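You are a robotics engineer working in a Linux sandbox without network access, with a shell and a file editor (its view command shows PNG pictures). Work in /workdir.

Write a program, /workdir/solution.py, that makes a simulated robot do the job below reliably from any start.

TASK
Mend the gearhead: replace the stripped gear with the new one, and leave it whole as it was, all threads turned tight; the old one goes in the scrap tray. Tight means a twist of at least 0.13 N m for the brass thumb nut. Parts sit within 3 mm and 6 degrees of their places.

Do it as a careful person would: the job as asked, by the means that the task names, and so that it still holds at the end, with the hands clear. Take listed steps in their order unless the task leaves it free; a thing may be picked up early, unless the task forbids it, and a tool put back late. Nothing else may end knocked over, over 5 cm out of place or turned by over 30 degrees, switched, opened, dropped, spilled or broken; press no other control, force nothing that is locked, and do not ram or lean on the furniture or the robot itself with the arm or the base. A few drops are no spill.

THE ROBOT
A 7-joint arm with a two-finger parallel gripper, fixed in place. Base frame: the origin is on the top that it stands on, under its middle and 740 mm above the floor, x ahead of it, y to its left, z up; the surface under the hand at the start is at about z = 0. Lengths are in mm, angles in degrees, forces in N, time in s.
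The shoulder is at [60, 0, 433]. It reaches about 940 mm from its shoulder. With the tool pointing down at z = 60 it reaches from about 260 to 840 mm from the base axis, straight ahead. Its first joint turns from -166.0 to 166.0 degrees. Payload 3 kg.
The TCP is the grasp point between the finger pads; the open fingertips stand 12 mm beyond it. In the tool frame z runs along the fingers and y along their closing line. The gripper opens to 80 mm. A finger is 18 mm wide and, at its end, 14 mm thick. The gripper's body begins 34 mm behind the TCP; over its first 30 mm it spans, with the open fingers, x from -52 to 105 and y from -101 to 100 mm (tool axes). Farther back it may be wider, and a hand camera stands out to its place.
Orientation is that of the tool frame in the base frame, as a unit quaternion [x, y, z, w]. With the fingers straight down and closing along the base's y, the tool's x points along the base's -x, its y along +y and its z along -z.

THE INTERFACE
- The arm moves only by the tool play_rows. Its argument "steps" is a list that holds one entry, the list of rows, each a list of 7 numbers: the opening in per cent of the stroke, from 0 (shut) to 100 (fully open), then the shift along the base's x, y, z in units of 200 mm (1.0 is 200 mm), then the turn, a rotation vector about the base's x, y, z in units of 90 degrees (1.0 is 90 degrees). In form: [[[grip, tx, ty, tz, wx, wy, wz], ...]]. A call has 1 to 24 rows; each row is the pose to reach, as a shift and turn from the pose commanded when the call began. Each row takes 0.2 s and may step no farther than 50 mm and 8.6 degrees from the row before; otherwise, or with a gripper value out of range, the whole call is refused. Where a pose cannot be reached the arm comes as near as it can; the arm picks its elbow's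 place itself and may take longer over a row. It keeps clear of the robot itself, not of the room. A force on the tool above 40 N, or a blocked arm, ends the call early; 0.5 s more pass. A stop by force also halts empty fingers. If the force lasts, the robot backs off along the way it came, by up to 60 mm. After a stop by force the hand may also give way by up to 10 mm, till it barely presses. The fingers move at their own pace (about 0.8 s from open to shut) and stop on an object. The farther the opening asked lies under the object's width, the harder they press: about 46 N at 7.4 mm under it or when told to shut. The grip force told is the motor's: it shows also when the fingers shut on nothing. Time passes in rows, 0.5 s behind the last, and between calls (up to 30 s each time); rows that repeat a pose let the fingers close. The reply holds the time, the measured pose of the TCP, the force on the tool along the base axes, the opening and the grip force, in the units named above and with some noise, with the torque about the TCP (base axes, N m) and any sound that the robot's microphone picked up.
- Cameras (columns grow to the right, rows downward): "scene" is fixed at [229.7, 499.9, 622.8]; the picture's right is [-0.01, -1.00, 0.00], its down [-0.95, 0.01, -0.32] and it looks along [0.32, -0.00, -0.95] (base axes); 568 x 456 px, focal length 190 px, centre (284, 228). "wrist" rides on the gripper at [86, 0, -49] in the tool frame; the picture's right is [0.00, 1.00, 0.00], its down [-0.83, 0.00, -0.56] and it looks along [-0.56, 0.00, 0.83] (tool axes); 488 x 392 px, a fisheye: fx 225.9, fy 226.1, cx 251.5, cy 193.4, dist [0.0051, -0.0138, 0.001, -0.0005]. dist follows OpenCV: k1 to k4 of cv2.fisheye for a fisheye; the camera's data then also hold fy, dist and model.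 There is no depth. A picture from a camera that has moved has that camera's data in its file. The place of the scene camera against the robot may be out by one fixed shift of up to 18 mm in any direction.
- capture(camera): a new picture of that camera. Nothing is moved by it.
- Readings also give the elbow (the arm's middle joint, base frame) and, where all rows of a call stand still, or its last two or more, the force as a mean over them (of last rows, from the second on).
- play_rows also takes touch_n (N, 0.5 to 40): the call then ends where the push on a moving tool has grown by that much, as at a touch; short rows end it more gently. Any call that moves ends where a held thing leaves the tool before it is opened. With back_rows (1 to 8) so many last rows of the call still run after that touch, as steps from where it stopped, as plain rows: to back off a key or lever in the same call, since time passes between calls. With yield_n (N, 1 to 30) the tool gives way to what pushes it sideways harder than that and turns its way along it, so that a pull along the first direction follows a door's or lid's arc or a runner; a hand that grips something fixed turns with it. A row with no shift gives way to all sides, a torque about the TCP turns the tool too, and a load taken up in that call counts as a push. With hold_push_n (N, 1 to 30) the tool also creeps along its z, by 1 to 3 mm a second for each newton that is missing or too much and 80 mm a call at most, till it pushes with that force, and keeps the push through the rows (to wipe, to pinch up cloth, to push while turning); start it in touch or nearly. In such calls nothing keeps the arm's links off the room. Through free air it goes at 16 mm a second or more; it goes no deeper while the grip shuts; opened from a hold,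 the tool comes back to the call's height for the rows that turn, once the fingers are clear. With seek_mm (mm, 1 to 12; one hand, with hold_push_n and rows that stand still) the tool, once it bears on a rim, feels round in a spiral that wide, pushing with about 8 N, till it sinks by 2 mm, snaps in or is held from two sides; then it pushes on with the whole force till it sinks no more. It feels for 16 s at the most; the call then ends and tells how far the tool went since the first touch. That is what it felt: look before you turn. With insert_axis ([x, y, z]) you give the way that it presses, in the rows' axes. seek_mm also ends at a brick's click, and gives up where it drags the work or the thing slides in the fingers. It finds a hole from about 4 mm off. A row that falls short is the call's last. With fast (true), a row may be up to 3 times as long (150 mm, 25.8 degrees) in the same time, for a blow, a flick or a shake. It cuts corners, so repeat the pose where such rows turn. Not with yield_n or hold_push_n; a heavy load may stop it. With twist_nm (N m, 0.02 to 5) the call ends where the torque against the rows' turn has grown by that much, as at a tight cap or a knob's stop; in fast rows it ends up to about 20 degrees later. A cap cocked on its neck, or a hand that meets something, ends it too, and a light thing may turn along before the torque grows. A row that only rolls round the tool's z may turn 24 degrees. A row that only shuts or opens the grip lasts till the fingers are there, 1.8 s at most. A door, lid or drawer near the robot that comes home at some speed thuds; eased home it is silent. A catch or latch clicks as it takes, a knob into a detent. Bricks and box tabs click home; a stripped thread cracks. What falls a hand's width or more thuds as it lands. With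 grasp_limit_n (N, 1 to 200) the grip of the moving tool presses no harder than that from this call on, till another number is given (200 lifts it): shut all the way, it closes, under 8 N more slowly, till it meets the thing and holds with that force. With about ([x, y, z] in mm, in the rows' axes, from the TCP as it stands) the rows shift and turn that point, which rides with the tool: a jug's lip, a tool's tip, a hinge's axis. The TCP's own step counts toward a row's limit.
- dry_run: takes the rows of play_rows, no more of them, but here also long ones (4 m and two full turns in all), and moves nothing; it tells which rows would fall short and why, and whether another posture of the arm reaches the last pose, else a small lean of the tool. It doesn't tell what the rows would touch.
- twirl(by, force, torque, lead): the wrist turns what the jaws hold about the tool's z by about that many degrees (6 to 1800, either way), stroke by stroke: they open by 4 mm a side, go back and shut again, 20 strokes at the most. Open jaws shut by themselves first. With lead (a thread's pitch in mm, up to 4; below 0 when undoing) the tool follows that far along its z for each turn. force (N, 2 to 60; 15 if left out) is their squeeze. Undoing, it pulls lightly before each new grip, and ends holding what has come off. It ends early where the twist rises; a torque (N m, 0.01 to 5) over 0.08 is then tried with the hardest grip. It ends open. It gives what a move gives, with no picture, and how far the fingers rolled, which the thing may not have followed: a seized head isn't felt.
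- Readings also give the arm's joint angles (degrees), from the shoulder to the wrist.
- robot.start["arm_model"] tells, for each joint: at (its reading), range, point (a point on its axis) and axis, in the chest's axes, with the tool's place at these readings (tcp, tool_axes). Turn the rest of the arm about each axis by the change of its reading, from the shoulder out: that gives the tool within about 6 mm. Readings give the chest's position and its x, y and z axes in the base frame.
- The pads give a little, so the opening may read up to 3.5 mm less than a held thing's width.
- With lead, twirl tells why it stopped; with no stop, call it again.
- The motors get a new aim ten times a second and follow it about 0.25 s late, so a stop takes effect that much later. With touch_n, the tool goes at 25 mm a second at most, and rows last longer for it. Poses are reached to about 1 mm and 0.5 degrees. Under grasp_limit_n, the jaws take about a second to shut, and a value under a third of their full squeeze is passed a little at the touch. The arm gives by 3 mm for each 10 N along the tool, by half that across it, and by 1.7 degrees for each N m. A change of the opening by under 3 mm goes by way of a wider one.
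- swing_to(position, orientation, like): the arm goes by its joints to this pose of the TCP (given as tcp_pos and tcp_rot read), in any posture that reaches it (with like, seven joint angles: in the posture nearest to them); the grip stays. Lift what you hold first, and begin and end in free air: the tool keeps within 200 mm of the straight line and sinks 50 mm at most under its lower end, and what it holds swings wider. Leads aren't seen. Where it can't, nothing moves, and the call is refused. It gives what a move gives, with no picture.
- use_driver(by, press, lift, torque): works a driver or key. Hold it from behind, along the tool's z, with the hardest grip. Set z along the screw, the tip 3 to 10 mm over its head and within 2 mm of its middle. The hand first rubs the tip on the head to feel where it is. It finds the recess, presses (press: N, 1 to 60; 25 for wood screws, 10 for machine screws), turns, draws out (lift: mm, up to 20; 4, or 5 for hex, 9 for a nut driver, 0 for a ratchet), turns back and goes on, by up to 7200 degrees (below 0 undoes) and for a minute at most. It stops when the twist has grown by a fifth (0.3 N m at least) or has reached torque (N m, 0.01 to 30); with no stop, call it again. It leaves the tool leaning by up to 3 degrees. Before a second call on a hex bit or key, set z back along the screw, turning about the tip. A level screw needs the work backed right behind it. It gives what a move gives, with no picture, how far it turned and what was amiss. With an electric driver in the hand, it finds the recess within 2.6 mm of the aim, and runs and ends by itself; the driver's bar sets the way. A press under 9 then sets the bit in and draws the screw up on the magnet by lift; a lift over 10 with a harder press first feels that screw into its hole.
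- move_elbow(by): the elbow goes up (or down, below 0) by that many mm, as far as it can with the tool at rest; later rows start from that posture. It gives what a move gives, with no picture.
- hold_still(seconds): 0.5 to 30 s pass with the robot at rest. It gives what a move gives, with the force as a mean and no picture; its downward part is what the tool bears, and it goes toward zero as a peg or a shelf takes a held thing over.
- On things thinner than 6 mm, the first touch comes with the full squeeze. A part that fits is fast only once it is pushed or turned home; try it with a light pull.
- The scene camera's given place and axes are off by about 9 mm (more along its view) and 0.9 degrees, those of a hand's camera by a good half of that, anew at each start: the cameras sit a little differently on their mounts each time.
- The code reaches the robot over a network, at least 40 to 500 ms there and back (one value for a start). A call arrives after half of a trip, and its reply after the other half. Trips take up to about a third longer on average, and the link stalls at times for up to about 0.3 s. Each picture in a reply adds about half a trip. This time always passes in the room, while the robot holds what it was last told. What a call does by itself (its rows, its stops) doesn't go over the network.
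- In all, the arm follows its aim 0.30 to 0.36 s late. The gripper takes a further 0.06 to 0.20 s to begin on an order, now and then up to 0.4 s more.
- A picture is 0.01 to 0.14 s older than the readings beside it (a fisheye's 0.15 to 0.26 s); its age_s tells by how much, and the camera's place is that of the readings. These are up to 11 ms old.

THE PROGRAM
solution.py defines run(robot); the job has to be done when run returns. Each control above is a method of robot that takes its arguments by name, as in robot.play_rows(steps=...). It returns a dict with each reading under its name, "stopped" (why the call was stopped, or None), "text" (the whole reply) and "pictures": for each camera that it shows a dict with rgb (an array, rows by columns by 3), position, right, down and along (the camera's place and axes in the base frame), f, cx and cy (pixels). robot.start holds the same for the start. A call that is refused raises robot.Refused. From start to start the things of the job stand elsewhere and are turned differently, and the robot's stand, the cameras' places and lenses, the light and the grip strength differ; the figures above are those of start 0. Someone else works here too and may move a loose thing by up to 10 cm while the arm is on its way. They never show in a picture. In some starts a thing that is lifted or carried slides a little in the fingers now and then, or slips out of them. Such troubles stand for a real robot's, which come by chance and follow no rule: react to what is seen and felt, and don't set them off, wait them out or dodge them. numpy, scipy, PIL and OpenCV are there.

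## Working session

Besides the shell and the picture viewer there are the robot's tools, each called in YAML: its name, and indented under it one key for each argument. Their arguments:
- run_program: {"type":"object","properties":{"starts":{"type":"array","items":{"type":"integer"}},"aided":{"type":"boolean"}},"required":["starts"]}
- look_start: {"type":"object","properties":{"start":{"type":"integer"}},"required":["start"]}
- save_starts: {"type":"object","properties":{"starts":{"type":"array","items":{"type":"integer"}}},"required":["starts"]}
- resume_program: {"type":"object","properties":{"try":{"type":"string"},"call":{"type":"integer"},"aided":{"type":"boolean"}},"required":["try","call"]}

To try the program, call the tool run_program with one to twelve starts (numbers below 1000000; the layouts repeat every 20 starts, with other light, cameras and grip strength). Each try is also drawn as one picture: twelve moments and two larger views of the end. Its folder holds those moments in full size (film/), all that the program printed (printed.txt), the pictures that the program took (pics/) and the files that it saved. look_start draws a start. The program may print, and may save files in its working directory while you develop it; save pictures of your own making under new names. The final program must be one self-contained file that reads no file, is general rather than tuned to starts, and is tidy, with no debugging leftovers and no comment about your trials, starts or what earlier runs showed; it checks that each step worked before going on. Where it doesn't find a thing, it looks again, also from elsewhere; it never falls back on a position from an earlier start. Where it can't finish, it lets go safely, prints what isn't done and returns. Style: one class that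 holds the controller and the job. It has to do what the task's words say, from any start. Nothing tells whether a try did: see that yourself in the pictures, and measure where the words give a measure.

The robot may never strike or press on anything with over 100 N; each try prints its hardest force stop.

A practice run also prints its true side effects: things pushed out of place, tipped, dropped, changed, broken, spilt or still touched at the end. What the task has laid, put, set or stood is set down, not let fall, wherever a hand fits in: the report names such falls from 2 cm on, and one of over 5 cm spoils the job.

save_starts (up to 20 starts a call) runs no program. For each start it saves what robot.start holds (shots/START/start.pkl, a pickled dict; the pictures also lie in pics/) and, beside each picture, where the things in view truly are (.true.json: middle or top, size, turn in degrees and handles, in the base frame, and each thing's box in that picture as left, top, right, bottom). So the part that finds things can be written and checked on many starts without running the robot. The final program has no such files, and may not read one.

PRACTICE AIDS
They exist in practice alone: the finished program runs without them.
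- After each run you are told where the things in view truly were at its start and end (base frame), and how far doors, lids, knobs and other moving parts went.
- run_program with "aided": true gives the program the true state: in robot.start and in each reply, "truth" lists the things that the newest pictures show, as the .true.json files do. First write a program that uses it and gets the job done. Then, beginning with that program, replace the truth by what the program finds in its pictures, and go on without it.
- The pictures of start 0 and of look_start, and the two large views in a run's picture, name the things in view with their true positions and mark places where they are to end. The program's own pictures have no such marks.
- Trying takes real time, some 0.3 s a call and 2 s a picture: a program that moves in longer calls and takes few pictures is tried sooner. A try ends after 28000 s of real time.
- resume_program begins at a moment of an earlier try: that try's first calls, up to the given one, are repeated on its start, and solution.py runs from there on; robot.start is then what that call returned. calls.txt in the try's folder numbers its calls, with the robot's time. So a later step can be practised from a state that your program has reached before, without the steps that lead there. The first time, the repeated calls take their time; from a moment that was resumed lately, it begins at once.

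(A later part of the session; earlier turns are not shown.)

View /workdir/z.png

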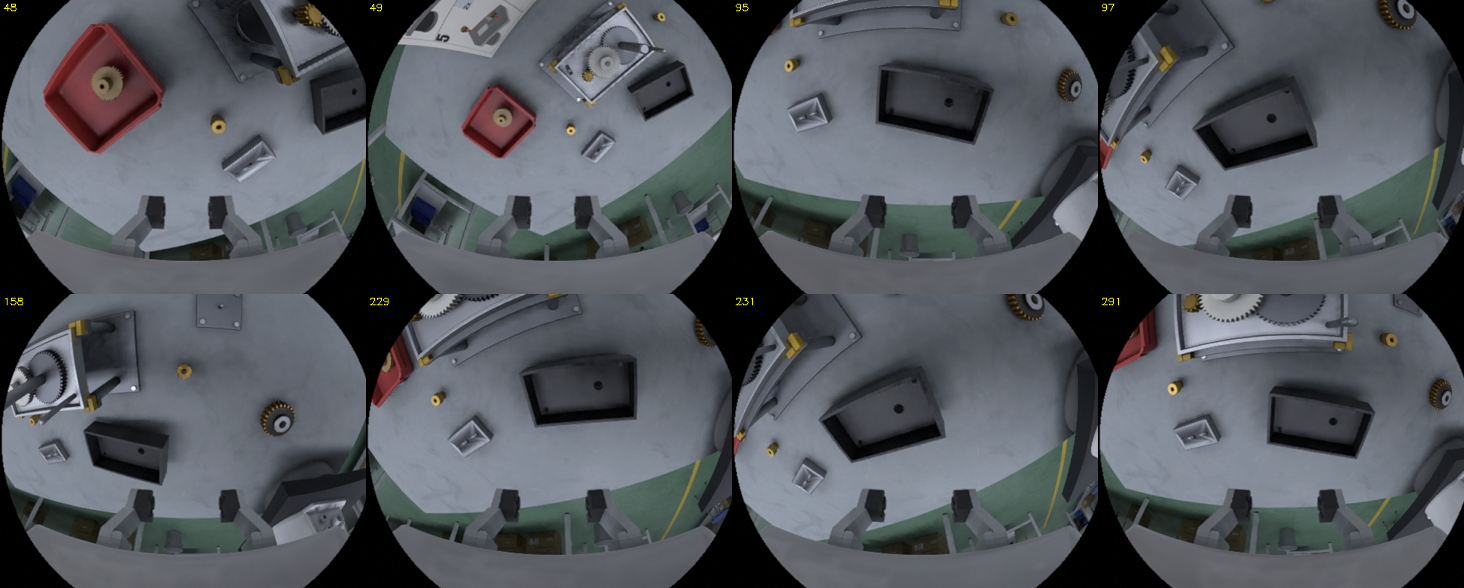

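```bash
cd /workdir && wc -l src/*.py && cat build.sh final.sh && cat src/p1_geometry.py src/p2_things.py
```

```text
  131 src/p1_geometry.py
  146 src/p2_things.py
  362 src/p3_vision.py
 1030 src/p4_job.py
 1669 total
#!/bin/sh
cd /workdir; cat src/p1_*.py src/p2_*.py src/p3_*.py src/p4_*.py dev/shim.py $1 > solution.py; python3 -m py_compile solution.py
#!/bin/sh
cd /workdir; cat src/p1_*.py src/p2_*.py src/p3_*.py src/p4_*.py | grep -v '^ *LOG(.*)$' > solution.py; python3 -m py_compile solution.py
"""Mend a gearhead: take off the thumb nuts and the cover, swap the stripped gear, close it up again.

Lengths are in mm, angles in degrees. A pose is a 4x4 matrix. A solid is a convex body, given as rows
(n, d) with n.p + d <= 0 inside. The gearhead's frame lies on the table under the middle of the case,
with x along its long side; a loose part's frame lies in the middle of its underside.
"""
import cv2
import numpy as np
from numpy.linalg import inv, norm
from scipy.optimize import least_squares
from scipy.spatial.transform import Rotation


# ---------------------------------------------------------------- geometry

def frame(origin=(0, 0, 0), turn=(0, 0, 0)):
    """The pose with this origin and this rotation vector."""
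    pose = np.eye(4)
    pose[:3, :3] = Rotation.from_rotvec(np.array(turn, float), degrees=True).as_matrix()
    pose[:3, 3] = origin
    return pose


def level(x=0.0, y=0.0, z=0.0, yaw=0.0):
    return frame((x, y, z), (0, 0, yaw))


def lean(angle):
    return frame(turn=(0, angle, 0))


def turn_of(pose):
    return Rotation.from_matrix(pose[:3, :3]).as_rotvec(degrees=True)


def shifted(pose, by):
    pose = pose.copy()
    pose[:3, 3] += by
    return pose


def raised(pose, by):
    return shifted(pose, (0, 0, by))


def apply(pose, points):
    return np.asarray(points, float) @ pose[:3, :3].T + pose[:3, 3]


def heading(vector):
    return np.degrees(np.arctan2(vector[1], vector[0]))


def tilt_of(pose):
    return np.degrees(np.arccos(np.clip(pose[2, 2], -1, 1)))


def wrap(angle):
    return (angle + 180) % 360 - 180


def ranked(results):
    """Results that begin with their score, the best first."""
    return sorted(results, key=lambda result: -result[0])


def steps_between(start, end, step=45.0, turn=8.0):
    """Poses on the straight way from one pose to another, no farther apart than this; the first is left out."""
    shift, rotation = end[:3, 3] - start[:3, 3], turn_of(end @ inv(start))
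    count = int(max(norm(shift) / step, norm(rotation) / turn)) + 1
    return [frame(start[:3, 3] + shift * share, rotation * share) @ frame(turn=turn_of(start))
            for share in np.arange(1, count + 1) / count]


def box(x0, x1, y0, y1, z0, z1):
    return np.array([[-1, 0, 0, x0], [1, 0, 0, -x1], [0, -1, 0, y0],
                     [0, 1, 0, -y1], [0, 0, -1, z0], [0, 0, 1, -z1]], float)


def drum(radius, z0, z1, x=0.0, y=0.0):
    around = ring(1, 0, 24)
    sides = np.c_[around, -radius - around @ (x, y, 0)]
    return np.vstack([sides, [0, 0, -1, z0], [0, 0, 1, -z1]])


def placed(pose, solids):
    back = inv(pose)
    return [solid @ back for solid in solids]


def clearance(points, solids):
    """A lower bound of the distance from any of the points to any of the solids."""
    return min(((points @ solid[:, :3].T + solid[:, 3]).max(axis=-1).min() for solid in solids), default=np.inf)


def hidden(points, eye, solids):
    """Which of the points have one of the solids between them and the eye."""
    mask = np.zeros(points.shape[:-1], bool)
    for solid in solids:
        near = points @ solid[:, :3].T + solid[:, 3]
        rate = solid[:, :3] @ eye + solid[:, 3] - near
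        cross = -near / np.where(np.abs(rate) < 1e-9, 1e-9, rate)
        enter = np.where(rate <= -1e-9, cross, 0).max(axis=-1).clip(min=0)
        leave = np.where(rate > -1e-9, cross, 1).min(axis=-1).clip(max=1)
        mask |= enter < leave
    return mask


def ring(radius, z, count=16, x=0.0, y=0.0):
    angle = np.arange(count) * 2 * np.pi / count
    return np.c_[x + radius * np.cos(angle), y + radius * np.sin(angle), np.full(count, float(z))]


def lattice(xs, ys, zs):
    return np.stack(np.meshgrid(xs, ys, zs, indexing="ij"), axis=-1).reshape(-1, 3).astype(float)


def line(start, end, count):
    """Points on a line, each with its tangent."""
    start, span = np.array(start, float), np.subtract(end, start)
    return np.c_[start + np.outer((np.arange(count) + 0.5) / count, span), np.tile(span / norm(span), (count, 1))]


def loop(corners, count):
    return np.vstack([line(corners[i - 1], corners[i], count) for i in range(len(corners))])


def rectangle(x0, x1, y0, y1, z, count):
    return loop([(x0, y0, z), (x1, y0, z), (x1, y1, z), (x0, y1, z)], count)


# ---------------------------------------------------------------- the things of the job
#
# marks:  what a thing looks like from afar: rows (cue, points on it, points beside it, low, high); the cue's
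#         mean on it less that beside it counts for nothing at low and fully at high.
# edges:  its sharp edges, for measuring its pose.
# drums:  the cylinders (radius, bottom, top) of a round part.
# size:   the radius of the place that it takes up.
# home:   a part's pose on the gearhead; mouth: how far above that it meets its pin, shaft or stud.
# floors: the heights at which it is looked for, the table's first.

DOWN = np.diag([1.0, -1.0, -1.0, 1.0])
NONE = np.zeros((0, 3))
STUDS = ((-56.0, 27.0), (56.0, -27.0))
SHAFT_X, PIN_X, MOTOR_X = 23.0, -13.5, -41.0
RIM_Z, GEAR_SEAT_Z, NUT_SEAT_Z, STUD_TOP_Z, SHAFT_TOP_Z, PIN_TOP_Z = 106.0, 98.0, 141.0, 153.0, 176.0, 132.5

COVER = {
    "name": "cover",
    "marks": [("bright", lattice(range(-38, 0, 6), range(-20, 6, 6), [35]),
               rectangle(-50, 9, -32, 17, 35, 6)[:, :3], 0.0, 0.4),
              ("brass", ring(8, 48, 8, SHAFT_X), ring(24, 35, 8, SHAFT_X), -0.05, 0.5),
              ("bright", rectangle(-80, 80, -50, 50, 35, 6)[:, :3], rectangle(-63, 63, -33, 33, 35, 6)[:, :3],
               -0.4, 0.15)],
    "edges": np.vstack([rectangle(-70, 70, -40, 40, 35, 24), rectangle(-42, 2, -24, 8, 35, 12)]),
    "bumps": [drum(17, 35.5, 48, SHAFT_X)] + [drum(11, 35.5, 59, x, y) for x, y in STUDS],
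    "solids": [box(-70, 70, -40, 40, 0, 35), drum(16, 35, 48, SHAFT_X)],
    "points": np.vstack([rectangle(-70, 70, -40, 40, z, 9)[:, :3] for z in (0, 35)]
                        + [lattice(range(-70, 71, 14), range(-40, 41, 10), [0])]),
    "handle": level(SHAFT_X, 0, 49.5), "width": 32.0, "squeeze": 200, "size": 81,
    "home": level(z=RIM_Z), "mouth": 38.0, "floors": (0, RIM_Z, 130, 155),
}
CLOSED_GEARHEAD = {
    "marks": [(cue, on + (0, 0, RIM_Z), off + (0, 0, RIM_Z), low, high) for cue, on, off, low, high in COVER["marks"]]
    + [("brass", ring(6, 161, 8, x, y), ring(22, 161, 8, x, y), 0.0, 0.6) for x, y in STUDS]
    + [("grey", rectangle(-95, 95, -62, 62, 141, 6)[:, :3], NONE, 0.3, 0.7)],
}
STAND = ([box(-101, 101, -61, 61, 0, 10), box(-77, 77, -46, 46, 0, RIM_Z), drum(7, 0, SHAFT_TOP_Z, SHAFT_X),
          drum(28, 0, 110, SHAFT_X), drum(3, 0, PIN_TOP_Z, PIN_X), drum(8, 0, 121, MOTOR_X)]
         + [drum(4, 0, STUD_TOP_Z, x, y) for x, y in STUDS]
         + [drum(10, 0, RIM_Z, x, y) for x in (-70, 70) for y in (-40, 40)])
GANTRY = box(-650, 650, 370, 430, 0, 570)
TRAY = {
    "name": "tray",
    "marks": [("red", rectangle(-65, 65, -55, 55, 38, 6)[:, :3], rectangle(-86, 86, -76, 76, 38, 6)[:, :3], 0.2, 1.0),
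              ("red", lattice((-40, 0, 40), (-30, 0, 30), [20]), NONE, 0.2, 0.5)],
    "solids": [box(-76, 76, -66, -58, 0, 42), box(-76, 76, 58, 66, 0, 42),
               box(-76, -68, -66, 66, 0, 42), box(68, 76, -66, 66, 0, 42)],
    "size": 100, "floors": (0,),
}


def on_leaflet(xs, zs):
    """Points in the plane of the leaflet's slanting front."""
    return np.array([(x, -97 + 0.573 * z, z) for x in xs for z in zs], float)


LEAFLET = {
    "marks": [("paper", on_leaflet(range(-195, 196, 26), [9]), on_leaflet(range(-195, 196, 26), [-12]), 0.1, 0.9),
              ("paper", on_leaflet(range(-195, 196, 26), [120]), NONE, 0.1, 0.6)]
    + [("paper", on_leaflet([side * 200], (9, 45, 80, 120)), on_leaflet([side * 226], (9, 45, 80, 120)), -0.1, 0.9)
       for side in (-1, 1)],
    "edges": loop([(-210, -96, 2), (210, -96, 2), (210, 54, 264), (-210, 54, 264)], 24),
    "bumps": [],
    "solids": [np.array([[-1, 0, 0, -211], [1, 0, 0, -211], [0, 0, 1, -266], [0, -0.868, 0.497, -85.0],
                         [0, 0.988, 0.157, -96.0]])],
}

BORE = 3.0


def round_part(name, drums, hue, **rest):
    """A part with a bore, widest in its second drum. rests: the tilts at which it can lie on the table."""
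    radius, bottom, top = drums[1]
    middle = (bottom + top) / 2
    return {"name": name, "drums": drums, "hue": hue, "middle": (0, 0, middle), "size": np.hypot(radius, 9),
            "marks": [(hue, ring(0.75 * radius, middle, 12), ring(1.2 * radius + 5, middle), 0.0, 1.0)],
            "solids": [drum(*each) for each in drums],
            "points": np.vstack([ring(radius, z) for radius, *ends in drums for z in ends]),
            "handle": level(z=drums[-1][2] + 1), "width": 2 * drums[-1][0], **rest}


NEW_GEAR, OLD_GEAR = (
    round_part(name, ((9.3, 0.0, 12.0), (22.2, 12.0, 22.0), (9.0, 22.0, 34.0)), hue, rests=(0, 42, 90, 139, 180),
               squeeze=30, home=level(PIN_X, 0, GEAR_SEAT_Z), mouth=PIN_TOP_Z - GEAR_SEAT_Z, floors=(0, GEAR_SEAT_Z))
    for name, hue in (("new gear", "cream"), ("stripped gear", "brass")))
NUTS = [round_part("thumb nut", ((7.5, 0.0, 10.0), (9.8, 10.0, 24.0)), "brass", rests=(0, 90, 180), squeeze=200,
                   handle=level(z=22),
                   home=level(x, y, NUT_SEAT_Z), mouth=STUD_TOP_Z - NUT_SEAT_Z, floors=(0, NUT_SEAT_Z))
        for x, y in STUDS]


# ---------------------------------------------------------------- how the work is done

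SAFE_Z, HOVER, TRAY_FLOOR = 330.0, 32.0, 4.0
CLUTTER_Z = 21.0                                # the height that stray things on the table are taken to have
PAD_GIVE = 4.5                                  # how far the opening may read under a held part's width
LEANS = np.arange(-20, 51, 2.5)                 # the leans at which the hand works with ease near the table
STEEP_LEANS = np.arange(-35, 71, 5.0)           # and those at which it can work at all
TIPPING = 24.0                                  # a part set down within this tilt of a rest settles on it
PITCH, THREAD = 1.0, 6.9                        # the studs' pitch, and how far a thumb nut screws down
STROKE, ROLL_OFF, ROLL_ON = 239.0, 70.0, -169.0  # one turn of the wrist, and the rolls at which it begins
NUT_GRIP_Z, NUT_OPENING, NUT_SQUEEZE = 169.0, 27.0, 12.0
SNUG, TIGHT = 0.1, 0.24                         # twists in N m; the hand's reading lies above the thread's


# ---------------------------------------------------------------- the arm; the hand, in the tool's frame

PLINTH = box(-215, 149, -217, 217, 68, 102)
ARM_BASE = [PLINTH, drum(95, 0, 520, 60), box(-100, 135, -100, 100, 0, 245), box(-200, -125, -217, 217, 0, 900)]
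UPPER_ARM, FOREARM = 326.6, 392.8
CAMERA_AT = (86.0, 0.0, -49.0)
WRIST_BACK, WRIST_OFFSET, WRIST_RADIUS, WRIST_SPAN = 207.0, 88.0, 50.0, (-20.0, 30.0, 80.0)
WRIST_REACH = (218.0, 690.0)                    # its distance from the shoulder
WRIST_BEND, WRIST_ROLL = -18.0, (-211.0, 121.0)  # the sixth joint's least reading, and the seventh's range
TWISTED = 28.0                                  # the third joint's reading from which it is turned back
HAND_BODY = np.vstack([
    lattice(np.linspace(-20, 20, 5), np.linspace(-102, 102, 18), [-34]),
    lattice((-32, 32), np.linspace(-102, 102, 14), (-47, -72, -100)),
    lattice([-53], (-18, 0, 18), (-38, -60, -82)),
    lattice((-20, 0, 20), (-102, 102), (-47, -72, -100)),
    lattice(np.linspace(70, 108, 4), (-20, -7, 7, 20), (-36, -58, -80)),
    lattice((40, 55), (-8, 8), (-70, -100)),
    lattice((-37, 0, 37), (-90, -65, -40), (-105, -125, -148)), lattice((-8, 8), (70, 102), [-124]),
    ring(47, -110), ring(47, -150), ring(55, -200), ring(55, -270)])


def finger_points(opening):
    return np.vstack([lattice((-9.5, 0, 9.5), np.outer((-1, 1), opening / 2 + np.array([0, thick / 2, thick])).ravel(),
                              [z]) for z, thick in ((12, 14), (0, 15), (-11, 18), (-22, 24), (-33, 29))])


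def finger_solids(opening):
    return [box(-11, 11, opening / 2 - 0.5, opening / 2 + 30, -60, 13),
            box(-11, 11, -opening / 2 - 30, 0.5 - opening / 2, -60, 13)]


def pointing_down(position, yaw):
    """The tool's pose with the fingers straight down and the camera's side heading this way."""
    return level(*position, yaw) @ DOWN


def yaw_and_lean(tool):
    """Splits the tool's orientation into a yaw and the rotation vector that then leans it."""
    axis = np.cross((0, 0, -1), tool[:3, 2])
    swing = axis / (norm(axis) + 1e-9) * np.degrees(np.arctan2(norm(axis), -tool[2, 2]))
    return heading((frame(turn=-swing) @ tool)[:, 0]), swing
```

```bash
cd /workdir && cat src/p3_vision.py
```

```text
# ---------------------------------------------------------------- pictures

def camera_pose(view, mount=None):
    """The camera's pose, corrected for the way it sits on its mount."""
    mount = view["mount"] if mount is None else mount
    return view["given"] @ frame(mount[:3], mount[3:])


def project(view, points, camera=None):
    """Where points lie in the picture."""
    camera = camera_pose(view) if camera is None else camera
    local = (points - camera[:3, 3]) @ camera[:3, :3]
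    if view.get("model") == "fisheye":
        radius = np.hypot(local[..., 0], local[..., 1]) + 1e-9
        angle = np.arctan2(radius, local[..., 2])
        scale = angle * np.polyval([*view["dist"][::-1], 1], np.minimum(angle, 1.5) ** 2) / radius
    else:
        scale = 1 / np.maximum(local[..., 2], 1e-3)
    return local[..., :2] * scale[..., None] * (view["f"], view.get("fy", view["f"])) + (view["cx"], view["cy"])


def pick(image, pixels):
    pixels = np.clip(pixels, -9, 9999).astype(np.float32)
    return cv2.remap(image, pixels.reshape(len(pixels), -1, 2), None, cv2.INTER_LINEAR).reshape(pixels.shape[:-1])


def make_view(picture, mount, tint=None, around=(0, 0, 0), reach=800):
    """A picture with its cues: brightness and colours, all taken against those of the table."""
    view = dict(picture, mount=mount, given=np.eye(4), blockers=[], fingers=[])
    left, _, right = np.linalg.svd(np.array([picture["right"], picture["down"], picture["along"]], float).T)
    view["given"][:3, :3], view["given"][:3, 3] = left @ right, picture["position"]
    rgb = np.asarray(picture["rgb"], np.float32)
    view["linear"] = (rgb / 255) ** 2.2
    lit = cv2.blur(rgb.max(axis=2), (3, 3)) > 9
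    view["inside"] = cv2.erode(cv2.morphologyEx(lit.astype(np.float32), cv2.MORPH_CLOSE, np.ones((25, 25))),
                               np.ones((7, 7)), borderValue=0)
    view["open"] = view["inside"].copy()
    if view.get("model") == "fisheye":
        view["open"][int(view["cy"] + 0.27 * view["f"]):] = 0
    red, green, blue = np.log(cv2.GaussianBlur(rgb, (0, 0), 0.7) + 4).transpose(2, 0, 1)
    colours = (red + green) / 2 - blue, red - green
    ground = project(view, grid_round(around, reach, 8))
    ground = ground[pick(view["open"], ground) > 0.9].round().astype(int)[:, ::-1].T
    samples = np.stack([image[tuple(ground)] for image in (green, *colours)], axis=1)
    if tint is None:
        tint = table_tint(samples[samples[:, 0] > np.log(45), 1:], colour_cast(view, colours))
    table = samples[norm(samples[:, 1:] - tint, axis=1) < 0.025, 0]
    bright = green - np.float32(np.median(table if len(table) > 20 else green))
    yellow, red = colours[0] - np.float32(tint[0]), colours[1] - np.float32(tint[1])
    view.update(tint=tint, bright=bright, red=red.clip(0, 1),
                brass=ramp(yellow, 0.09, 0.26) * ramp(red, 0.6, 0.4) * ramp(red, -0.08, -0.02),
                grey=ramp(np.hypot(yellow, red), 0.12, 0.06) * ramp(bright, 0.35, 0.2),
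                cream=ramp(yellow + red / 2, 0.015, 0.1) * ramp(yellow, 0.3, 0.2) * ramp(red, -0.03, 0.0),
                plain=(ramp(np.hypot(yellow, red), 0.06, 0.035)
                       * ramp(cv2.morphologyEx(bright, cv2.MORPH_GRADIENT, np.ones((3, 3))), 0.11, 0.06)),
                paper=ramp(bright, 0.0, 0.2) * ramp(yellow, 0.015, 0.045) * ramp(yellow, 0.3, 0.2))
    view["bare"] = view["plain"] * ramp(np.abs(bright), 0.5, 0.35)
    return view


def colour_cast(view, colours):
    """A rough guess at the colours of grey things; the hand's camera sees the hand's own white body."""
    if view.get("model") != "fisheye":
        return np.zeros(2)
    top, bottom = (int(view["cy"] + share * view["f"]) for share in (0.74, 0.84))
    left = int(view["cx"]) - 40
    return np.array([np.median(image[top:bottom, left:left + 80]) for image in colours]) - (0.05, 0)


def table_tint(samples, cast):
    """The commonest colour among the samples that are nearly grey."""
    grey = samples[(np.abs(samples - cast) < (0.2, 0.15)).all(axis=1)]
    return max([cast, *grey[::len(grey) // 100 + 1]], key=lambda mode: (norm(grey - mode, axis=1) < 0.02).sum())


def ramp(value, low, high):
    return np.clip((value - low) / (high - low), 0, 1)


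def grid_round(centre, reach, step):
    offsets = np.arange(-reach, reach + step / 2, step)
    return np.stack(np.meshgrid(offsets, offsets, [0.0]), axis=-1)[:, :, 0] + centre


def below(pose):
    """The point of the table under a pose."""
    return pose[:3, 3] * (1, 1, 0)


def layer(views, cue, points):
    """The cue's mean at these points over the views that show them, and the number of those views."""
    total = count = 0
    for view in views:
        pixels = project(view, points)
        shown = (pick(view["open"], pixels) > 0.9) & ~hidden(points, camera_pose(view)[:3, 3], view["blockers"])
        total, count = total + pick(view[cue], pixels) * shown, count + shown
    return (total / np.maximum(count, 1)).astype(np.float32), count


def search(views, marks, centre, reach, step, yaws=(0,), most=1):
    """The best matches of the marks at a centre's height and round it, as (score, level pose), the best first."""
    margin = int(max(norm(np.vstack(mark[1:3])[:, :2], axis=1).max() for mark in marks) / step) + 2
    grid = grid_round(centre, (int(reach / step) + margin) * step, step)
    size = len(grid) - 2 * margin
    layers = {}

    def mean(cue, points):
        total = np.zeros((size, size), np.float32)
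        for x, y, z in points:
            if (cue, z) not in layers:
                layers[cue, z] = layer(views, cue, grid + (0, 0, z))[0]
            column, row = margin + round(x / step), margin + round(y / step)
            total += layers[cue, z][row:row + size, column:column + size]
        return total / max(len(points), 1)

    best, best_yaw = np.zeros((size, size), np.float32), np.zeros((size, size))
    for yaw in yaws:
        score, turn = 1, level(yaw=yaw)
        for cue, on, off, low, high in marks:
            contrast = (mean(cue, apply(turn, on)) - mean(cue, apply(turn, off)) - low) / (high - low)
            score = score * np.tanh(1.5 * contrast.clip(min=0))
        best_yaw[score > best] = yaw
        best = np.maximum(best, score)
    grid, matches = grid[margin:-margin, margin:-margin], []
    for _ in range(most):
        at = np.unravel_index(best.argmax(), best.shape)
        matches.append((float(best[at]), level(*grid[at], best_yaw[at])))
        best[norm(grid - grid[at], axis=-1) < margin * step] = 0
    return matches


def visible_edges(view, thing, pose):
    """The thing's edges, in its own frame, that this view should show."""
    eye, points = camera_pose(view)[:3, 3], apply(pose, thing["edges"][:, :3])
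    blocked = hidden(points, eye, view["blockers"] + view["fingers"] + placed(pose, thing["bumps"]))
    return thing["edges"][~blocked & (pick(view["inside"], project(view, points)) > 0.9)]


def nearest_edges(view, edges, pose, reach):
    """For each edge point: the picture's edge found across it within reach pixels, its normal, its distance."""
    pixels = project(view, apply(pose, edges[:, :3]))
    along = project(view, apply(pose, edges[:, :3] + 0.1 * edges[:, 3:])) - pixels
    along /= norm(along, axis=1, keepdims=True) + 1e-12
    across = along[:, ::-1] * (-1, 1)
    steps = np.arange(-reach - 1, reach + 1.01, 0.25)
    probes = pixels[:, None] + steps[:, None] * across[:, None]
    profile = sum(np.stack([pick(channel, probes + side * along[:, None]) for channel in cv2.split(view["linear"])],
                           axis=-1) for side in (-1, 0, 1)) / 3
    slope, steps = norm(profile[:, 8:] - profile[:, :-8], axis=2), steps[4:-4]
    peaks = np.zeros(slope.shape, bool)
    peaks[:, 1:-1] = (slope[:, 1:-1] >= slope[:, 2:]) & (slope[:, 1:-1] > slope[:, :-2])
    contrast = slope / (norm(profile[:, 4:-4], axis=2) + 0.01)
    merit = peaks * (contrast > 0.1) * np.sqrt(slope) * np.exp(-0.5 * (steps / reach) ** 2)
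    chosen = merit.argmax(axis=1)
    weights = (slope - 0.8 * slope[np.arange(len(slope)), chosen][:, None]).clip(min=0)
    weights *= np.abs(steps - steps[chosen][:, None]) < 1.3
    offset = (weights @ steps) / (weights.sum(axis=1) + 1e-12)
    offset[merit.max(axis=1) <= 0] = np.inf
    return pixels + offset.clip(-99, 99)[:, None] * across, across, offset


def fit(views, thing, pose, free, reaches=(4, 2, 2), calibrate=False, seen_at=None):
    """Moves a pose along the free ones of its six axes till the thing's edges lie on those of the pictures.

    Gives the share of the edges that do so, and the pose. To calibrate, the hand camera's mount is moved too;
    seen_at then holds the pose that each view by itself suggests.
    """
    mount, count = views[0]["mount"], len(free)
    weights = np.r_[np.full(count, 0.03), (0.05, 0.05, 0.05, 0.4, 0.4, 0.4) if calibrate else []]

    def moved(values):
        step = np.zeros(6)
        step[list(free)] = values[:count]
        return pose @ frame(step[:3], step[3:]), values[count:] if calibrate else None

    def misfit(values):
        trial, trial_mount = moved(values)
        return np.concatenate([((project(view, apply(trial, points), camera_pose(view, trial_mount)) - pixels)
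                                * across).sum(axis=1) for view, points, pixels, across in pairs] + [weights * values])

    for reach in (*reaches, None):
        pairs, offsets = [], [np.array([np.inf])]
        for view, seen in zip(views, seen_at or [pose] * len(views)):
            edges = visible_edges(view, thing, seen)
            if len(edges):
                pixels, across, offset = nearest_edges(view, edges, seen, reach or 2)
                found = np.isfinite(offset)
                pairs.append((view, edges[found, :3], pixels[found], across[found]))
                offsets.append(offset)
        if reach is None or not pairs:
            return float(np.exp(-0.5 * (np.concatenate(offsets) / 0.7) ** 2).mean()), pose
        start = np.r_[np.zeros(count), mount if calibrate else []]
        pose, new_mount = moved(least_squares(misfit, start + 1e-3, loss="soft_l1" if seen_at else "cauchy",
                                              f_scale=reach / 6, max_nfev=30 if seen_at else 12, x_scale="jac").x)
        seen_at = None
        if calibrate:
            mount[:] = new_mount


def fit_askew(views, thing, guess):
    """Like fit, for a thing that may lie at a tilt: its marks give the poses from which the edges are fitted."""
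    def merit(values):
        pose, total = guess @ pivot @ frame(values[:3], values[3:]) @ inv(pivot), 0.0
        for view, camera in zip(views, cameras):
            pixels = project(view, apply(pose, points), camera)
            for (cue, on, off, low, high), first in zip(thing["marks"], firsts):
                seen = pick(view[cue], pixels[first:first + len(on) + len(off)])
                total += np.tanh((seen[:len(on)].mean() - seen[len(on):].mean() - low) / (high - low) / 2)
        return total

    marks = [np.vstack(mark[1:3]) for mark in thing["marks"]]
    points, firsts = np.vstack(marks), np.cumsum([0, *map(len, marks)])
    pivot, cameras = frame(marks[0].mean(axis=0)), [camera_pose(view) for view in views]
    rough = ranked(climb(merit, (0, 0, z, *turn), (6, 6, 6, 8, 8, 8), 2) for z in (0, 20) for turn in ring(22, 0, 6))
    return ranked(fit(views, thing, guess @ pivot @ frame(values[:3], values[3:]) @ inv(pivot), range(6), (8, 5, 3, 2))
                  for _, values in rough[:4])[0]


def resting(part, middle, floor, tilt, azimuth=0.0):
    """The pose of a round part that lies on a floor at this tilt, its widest drum's middle over a given place."""
    pose = level(yaw=azimuth) @ lean(tilt)
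    lowest = apply(pose, part["points"])[:, 2].min()
    return shifted(pose, np.r_[middle[:2] - middle_of(part, pose)[:2], floor - lowest])


def middle_of(part, pose):
    return apply(pose, part["middle"])


def patch(view, part, middle, spare):
    """The lines of sight round a place, with the part's hue and the brightness that the picture has on them."""
    camera = camera_pose(view)
    eye = camera[:3, 3]
    sight = (middle - eye) / norm(middle - eye)
    right = np.cross(camera[:3, 1], sight)
    right /= norm(right)
    offsets = np.linspace(-1, 1, 64) * (part["size"] + spare)
    points = lattice(offsets, offsets, [0])
    points = middle + points[norm(points, axis=1) <= offsets[-1]] @ np.array([right, np.cross(sight, right), sight])
    pixels = project(view, points, camera)
    shown = ((pick(view["inside"], pixels) > 0.9) & ~hidden(points - 2 * part["size"] * sight, eye, view["blockers"])
             & ~hidden(points + 0.1 * (points - eye), eye, view["fingers"]))
    return eye, (points - eye)[shown], pick(view[part["hue"]], pixels)[shown], pick(view["bright"], pixels)[shown]


def faces(part, pose, eye, rays):
    """Which face of a round part each ray meets: 0 none, 1 the bore, then an end and a side for each drum."""
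    (ex, ey, ez), (dx, dy, dz) = apply(inv(pose), eye), (rays @ pose[:3, :3] + 1e-9).T
    flat, dot = dx * dx + dy * dy, ex * dx + ey * dy
    nearest, face = np.full(len(rays), np.inf), np.zeros(len(rays), int)
    for index, (radius, bottom, top) in enumerate(part["drums"]):
        half = np.sqrt((dot * dot - flat * (ex * ex + ey * ey - radius ** 2)).clip(min=0))
        ends = (bottom - ez) / dz, (top - ez) / dz
        end, side = np.minimum(*ends), (-dot - half) / flat
        enter = np.maximum(end, side)
        hit = (enter < np.minimum(np.maximum(*ends), (half - dot) / flat)) & (enter < nearest)
        bore = np.hypot(ex + enter * dx, ey + enter * dy) < BORE
        nearest[hit], face[hit] = enter[hit], np.where(bore, 1, 2 + 2 * index + (side > end))[hit]
    return face


def likeness(patches, part, pose):
    """How much of the patches' hue and shading a round part at this pose accounts for, from 0 to 1."""
    total = 0.0
    for eye, rays, hue, bright in patches:
        face = faces(part, pose, eye, rays)
        if 0 < np.count_nonzero(face) < len(face):
            outline = (face > 0) - np.mean(face > 0)
            total += 2 * max(outline @ hue, 0) ** 2 / (outline @ outline * (hue.var() + 0.002) * len(hue))
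            shade = np.bincount(face, bright - bright.mean()) ** 2 / np.maximum(np.bincount(face), 1)
            total += shade.sum() / ((bright.var() + 0.001) * len(bright))
    return total / (3 * len(patches))


def climb(merit, values, steps, halvings):
    """Pattern search. Gives the greatest merit found and its values."""
    values, steps = np.array(values, float), np.diag(np.array(steps, float))
    best = merit(values)
    for _ in range(halvings + 1):
        for _ in range(12):
            before = best
            for step in (*steps, *-steps):
                trial = merit(values + step)
                if trial > best:
                    best, values = trial, values + step
            if best == before:
                break
        steps = steps / 2
    return best, values


def track(views, part, pose, axes=(0, 1)):
    """Shifts a round part along these base axes to where it is seen. Gives its likeness and pose there."""
    patches, axes = [patch(view, part, middle_of(part, pose), 7) for view in views], np.eye(3)[list(axes)]
    score, shift = climb(lambda by: likeness(patches, part, shifted(pose, by @ axes)), [0] * len(axes),
                         [2] * len(axes), 4)
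    return score, shifted(pose, shift @ axes)


def measure_resting(views, part, middle, floor):
    """Tries each way in which a round part can lie near this place. Gives the best one's likeness and pose."""
    def merit(values):
        x, y, tilt, azimuth = values
        return likeness(patches, part, resting(part, np.array([x, y]), floor, tilt, azimuth))

    middle = np.r_[middle[:2], floor] + part["middle"]
    patches = [patch(view, part, middle, 14) for view in views]
    _, middle[:2] = climb(lambda place: merit((*place, 0, 0)), middle[:2], (4, 4), 1)
    patches = [patch(view, part, middle, 7) for view in views]
    results = []
    for tilt in part["rests"]:
        if tilt % 180 == 0:
            score, place = climb(lambda place: merit((*place, tilt, 0)), middle[:2], (2, 2), 3)
            results.append((score + 0.015 * (tilt == 0), (*place, tilt, 0)))
            continue
        rough = [climb(lambda place: merit((*place, tilt, azimuth)), middle[:2], (2, 2), 0) + (azimuth,)
                 for azimuth in range(0, 360, 30)]
        for _, place, azimuth in ranked(rough)[:2]:
            score, (x, y, azimuth) = climb(lambda values: merit((*values[:2], tilt, values[2])),
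                                           (*place, azimuth), (1, 1, 10), 2)
            results.append((score, (x, y, tilt, azimuth)))
    score, (x, y, tilt, azimuth) = max(results)
    return score, resting(part, np.array([x, y]), floor, tilt, azimuth)


def measure_leaning(views, part, middle):
    """The likeness and pose of a round part near this place, whatever it may lean on."""
    def posed(values):
        return level(*values[:3], values[4]) @ lean(values[3]) @ frame(np.negative(part["middle"]))

    def merit(values):
        return likeness(patches, part, posed(values))

    patches = [patch(view, part, middle, 16) for view in views]
    rough = ranked(climb(merit, (*middle, tilt, azimuth), (3, 3, 5, 15, 20), 0)
                   for tilt in (30, 90, 150) for azimuth in range(0, 360, 60))
    patches = [patch(view, part, rough[0][1][:3], 7) for view in views]
    score, values = ranked(climb(merit, values, (1.5, 1.5, 2, 8, 10), 2) for _, values in rough[:4])[0]
    return score, posed(values)


def right_way_round(views, gear, pose):
    """A gear's outline is the same either way up; its pinion is the end that shows twelve teeth."""
    evidence = 0.0
    for view in views:
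        eye = apply(inv(pose), camera_pose(view)[:3, 3])
        for end in (-1, 1):
            flank = [(ring(8.6, end * z, 96), ring(1, 0, 96)) for z in (8, 11, 14)]
            for points, normal in flank + [(ring(8.2, end * 17, 96), (0, 0, end))]:
                points = points + gear["middle"]
                sight = (eye - points) / norm(eye - points, axis=1, keepdims=True)
                shown = ((sight * normal).sum(axis=1) > 0.4) & ~hidden(points + 3 * sight, eye, gear["solids"][1:2])
                bright = pick(view["bright"], project(view, apply(pose, points)))
                ripple = np.abs(bright - (np.roll(bright, 4) + np.roll(bright, -4)) / 2).clip(max=0.15)
                evidence += end * (ripple - 0.056)[shown & np.roll(shown, 4) & np.roll(shown, -4)].sum()
    return upside_down(gear, pose) if evidence > 0 else pose


def upside_down(gear, pose):
    return pose @ frame(2 * np.array(gear["middle"]), (180, 0, 0))
```

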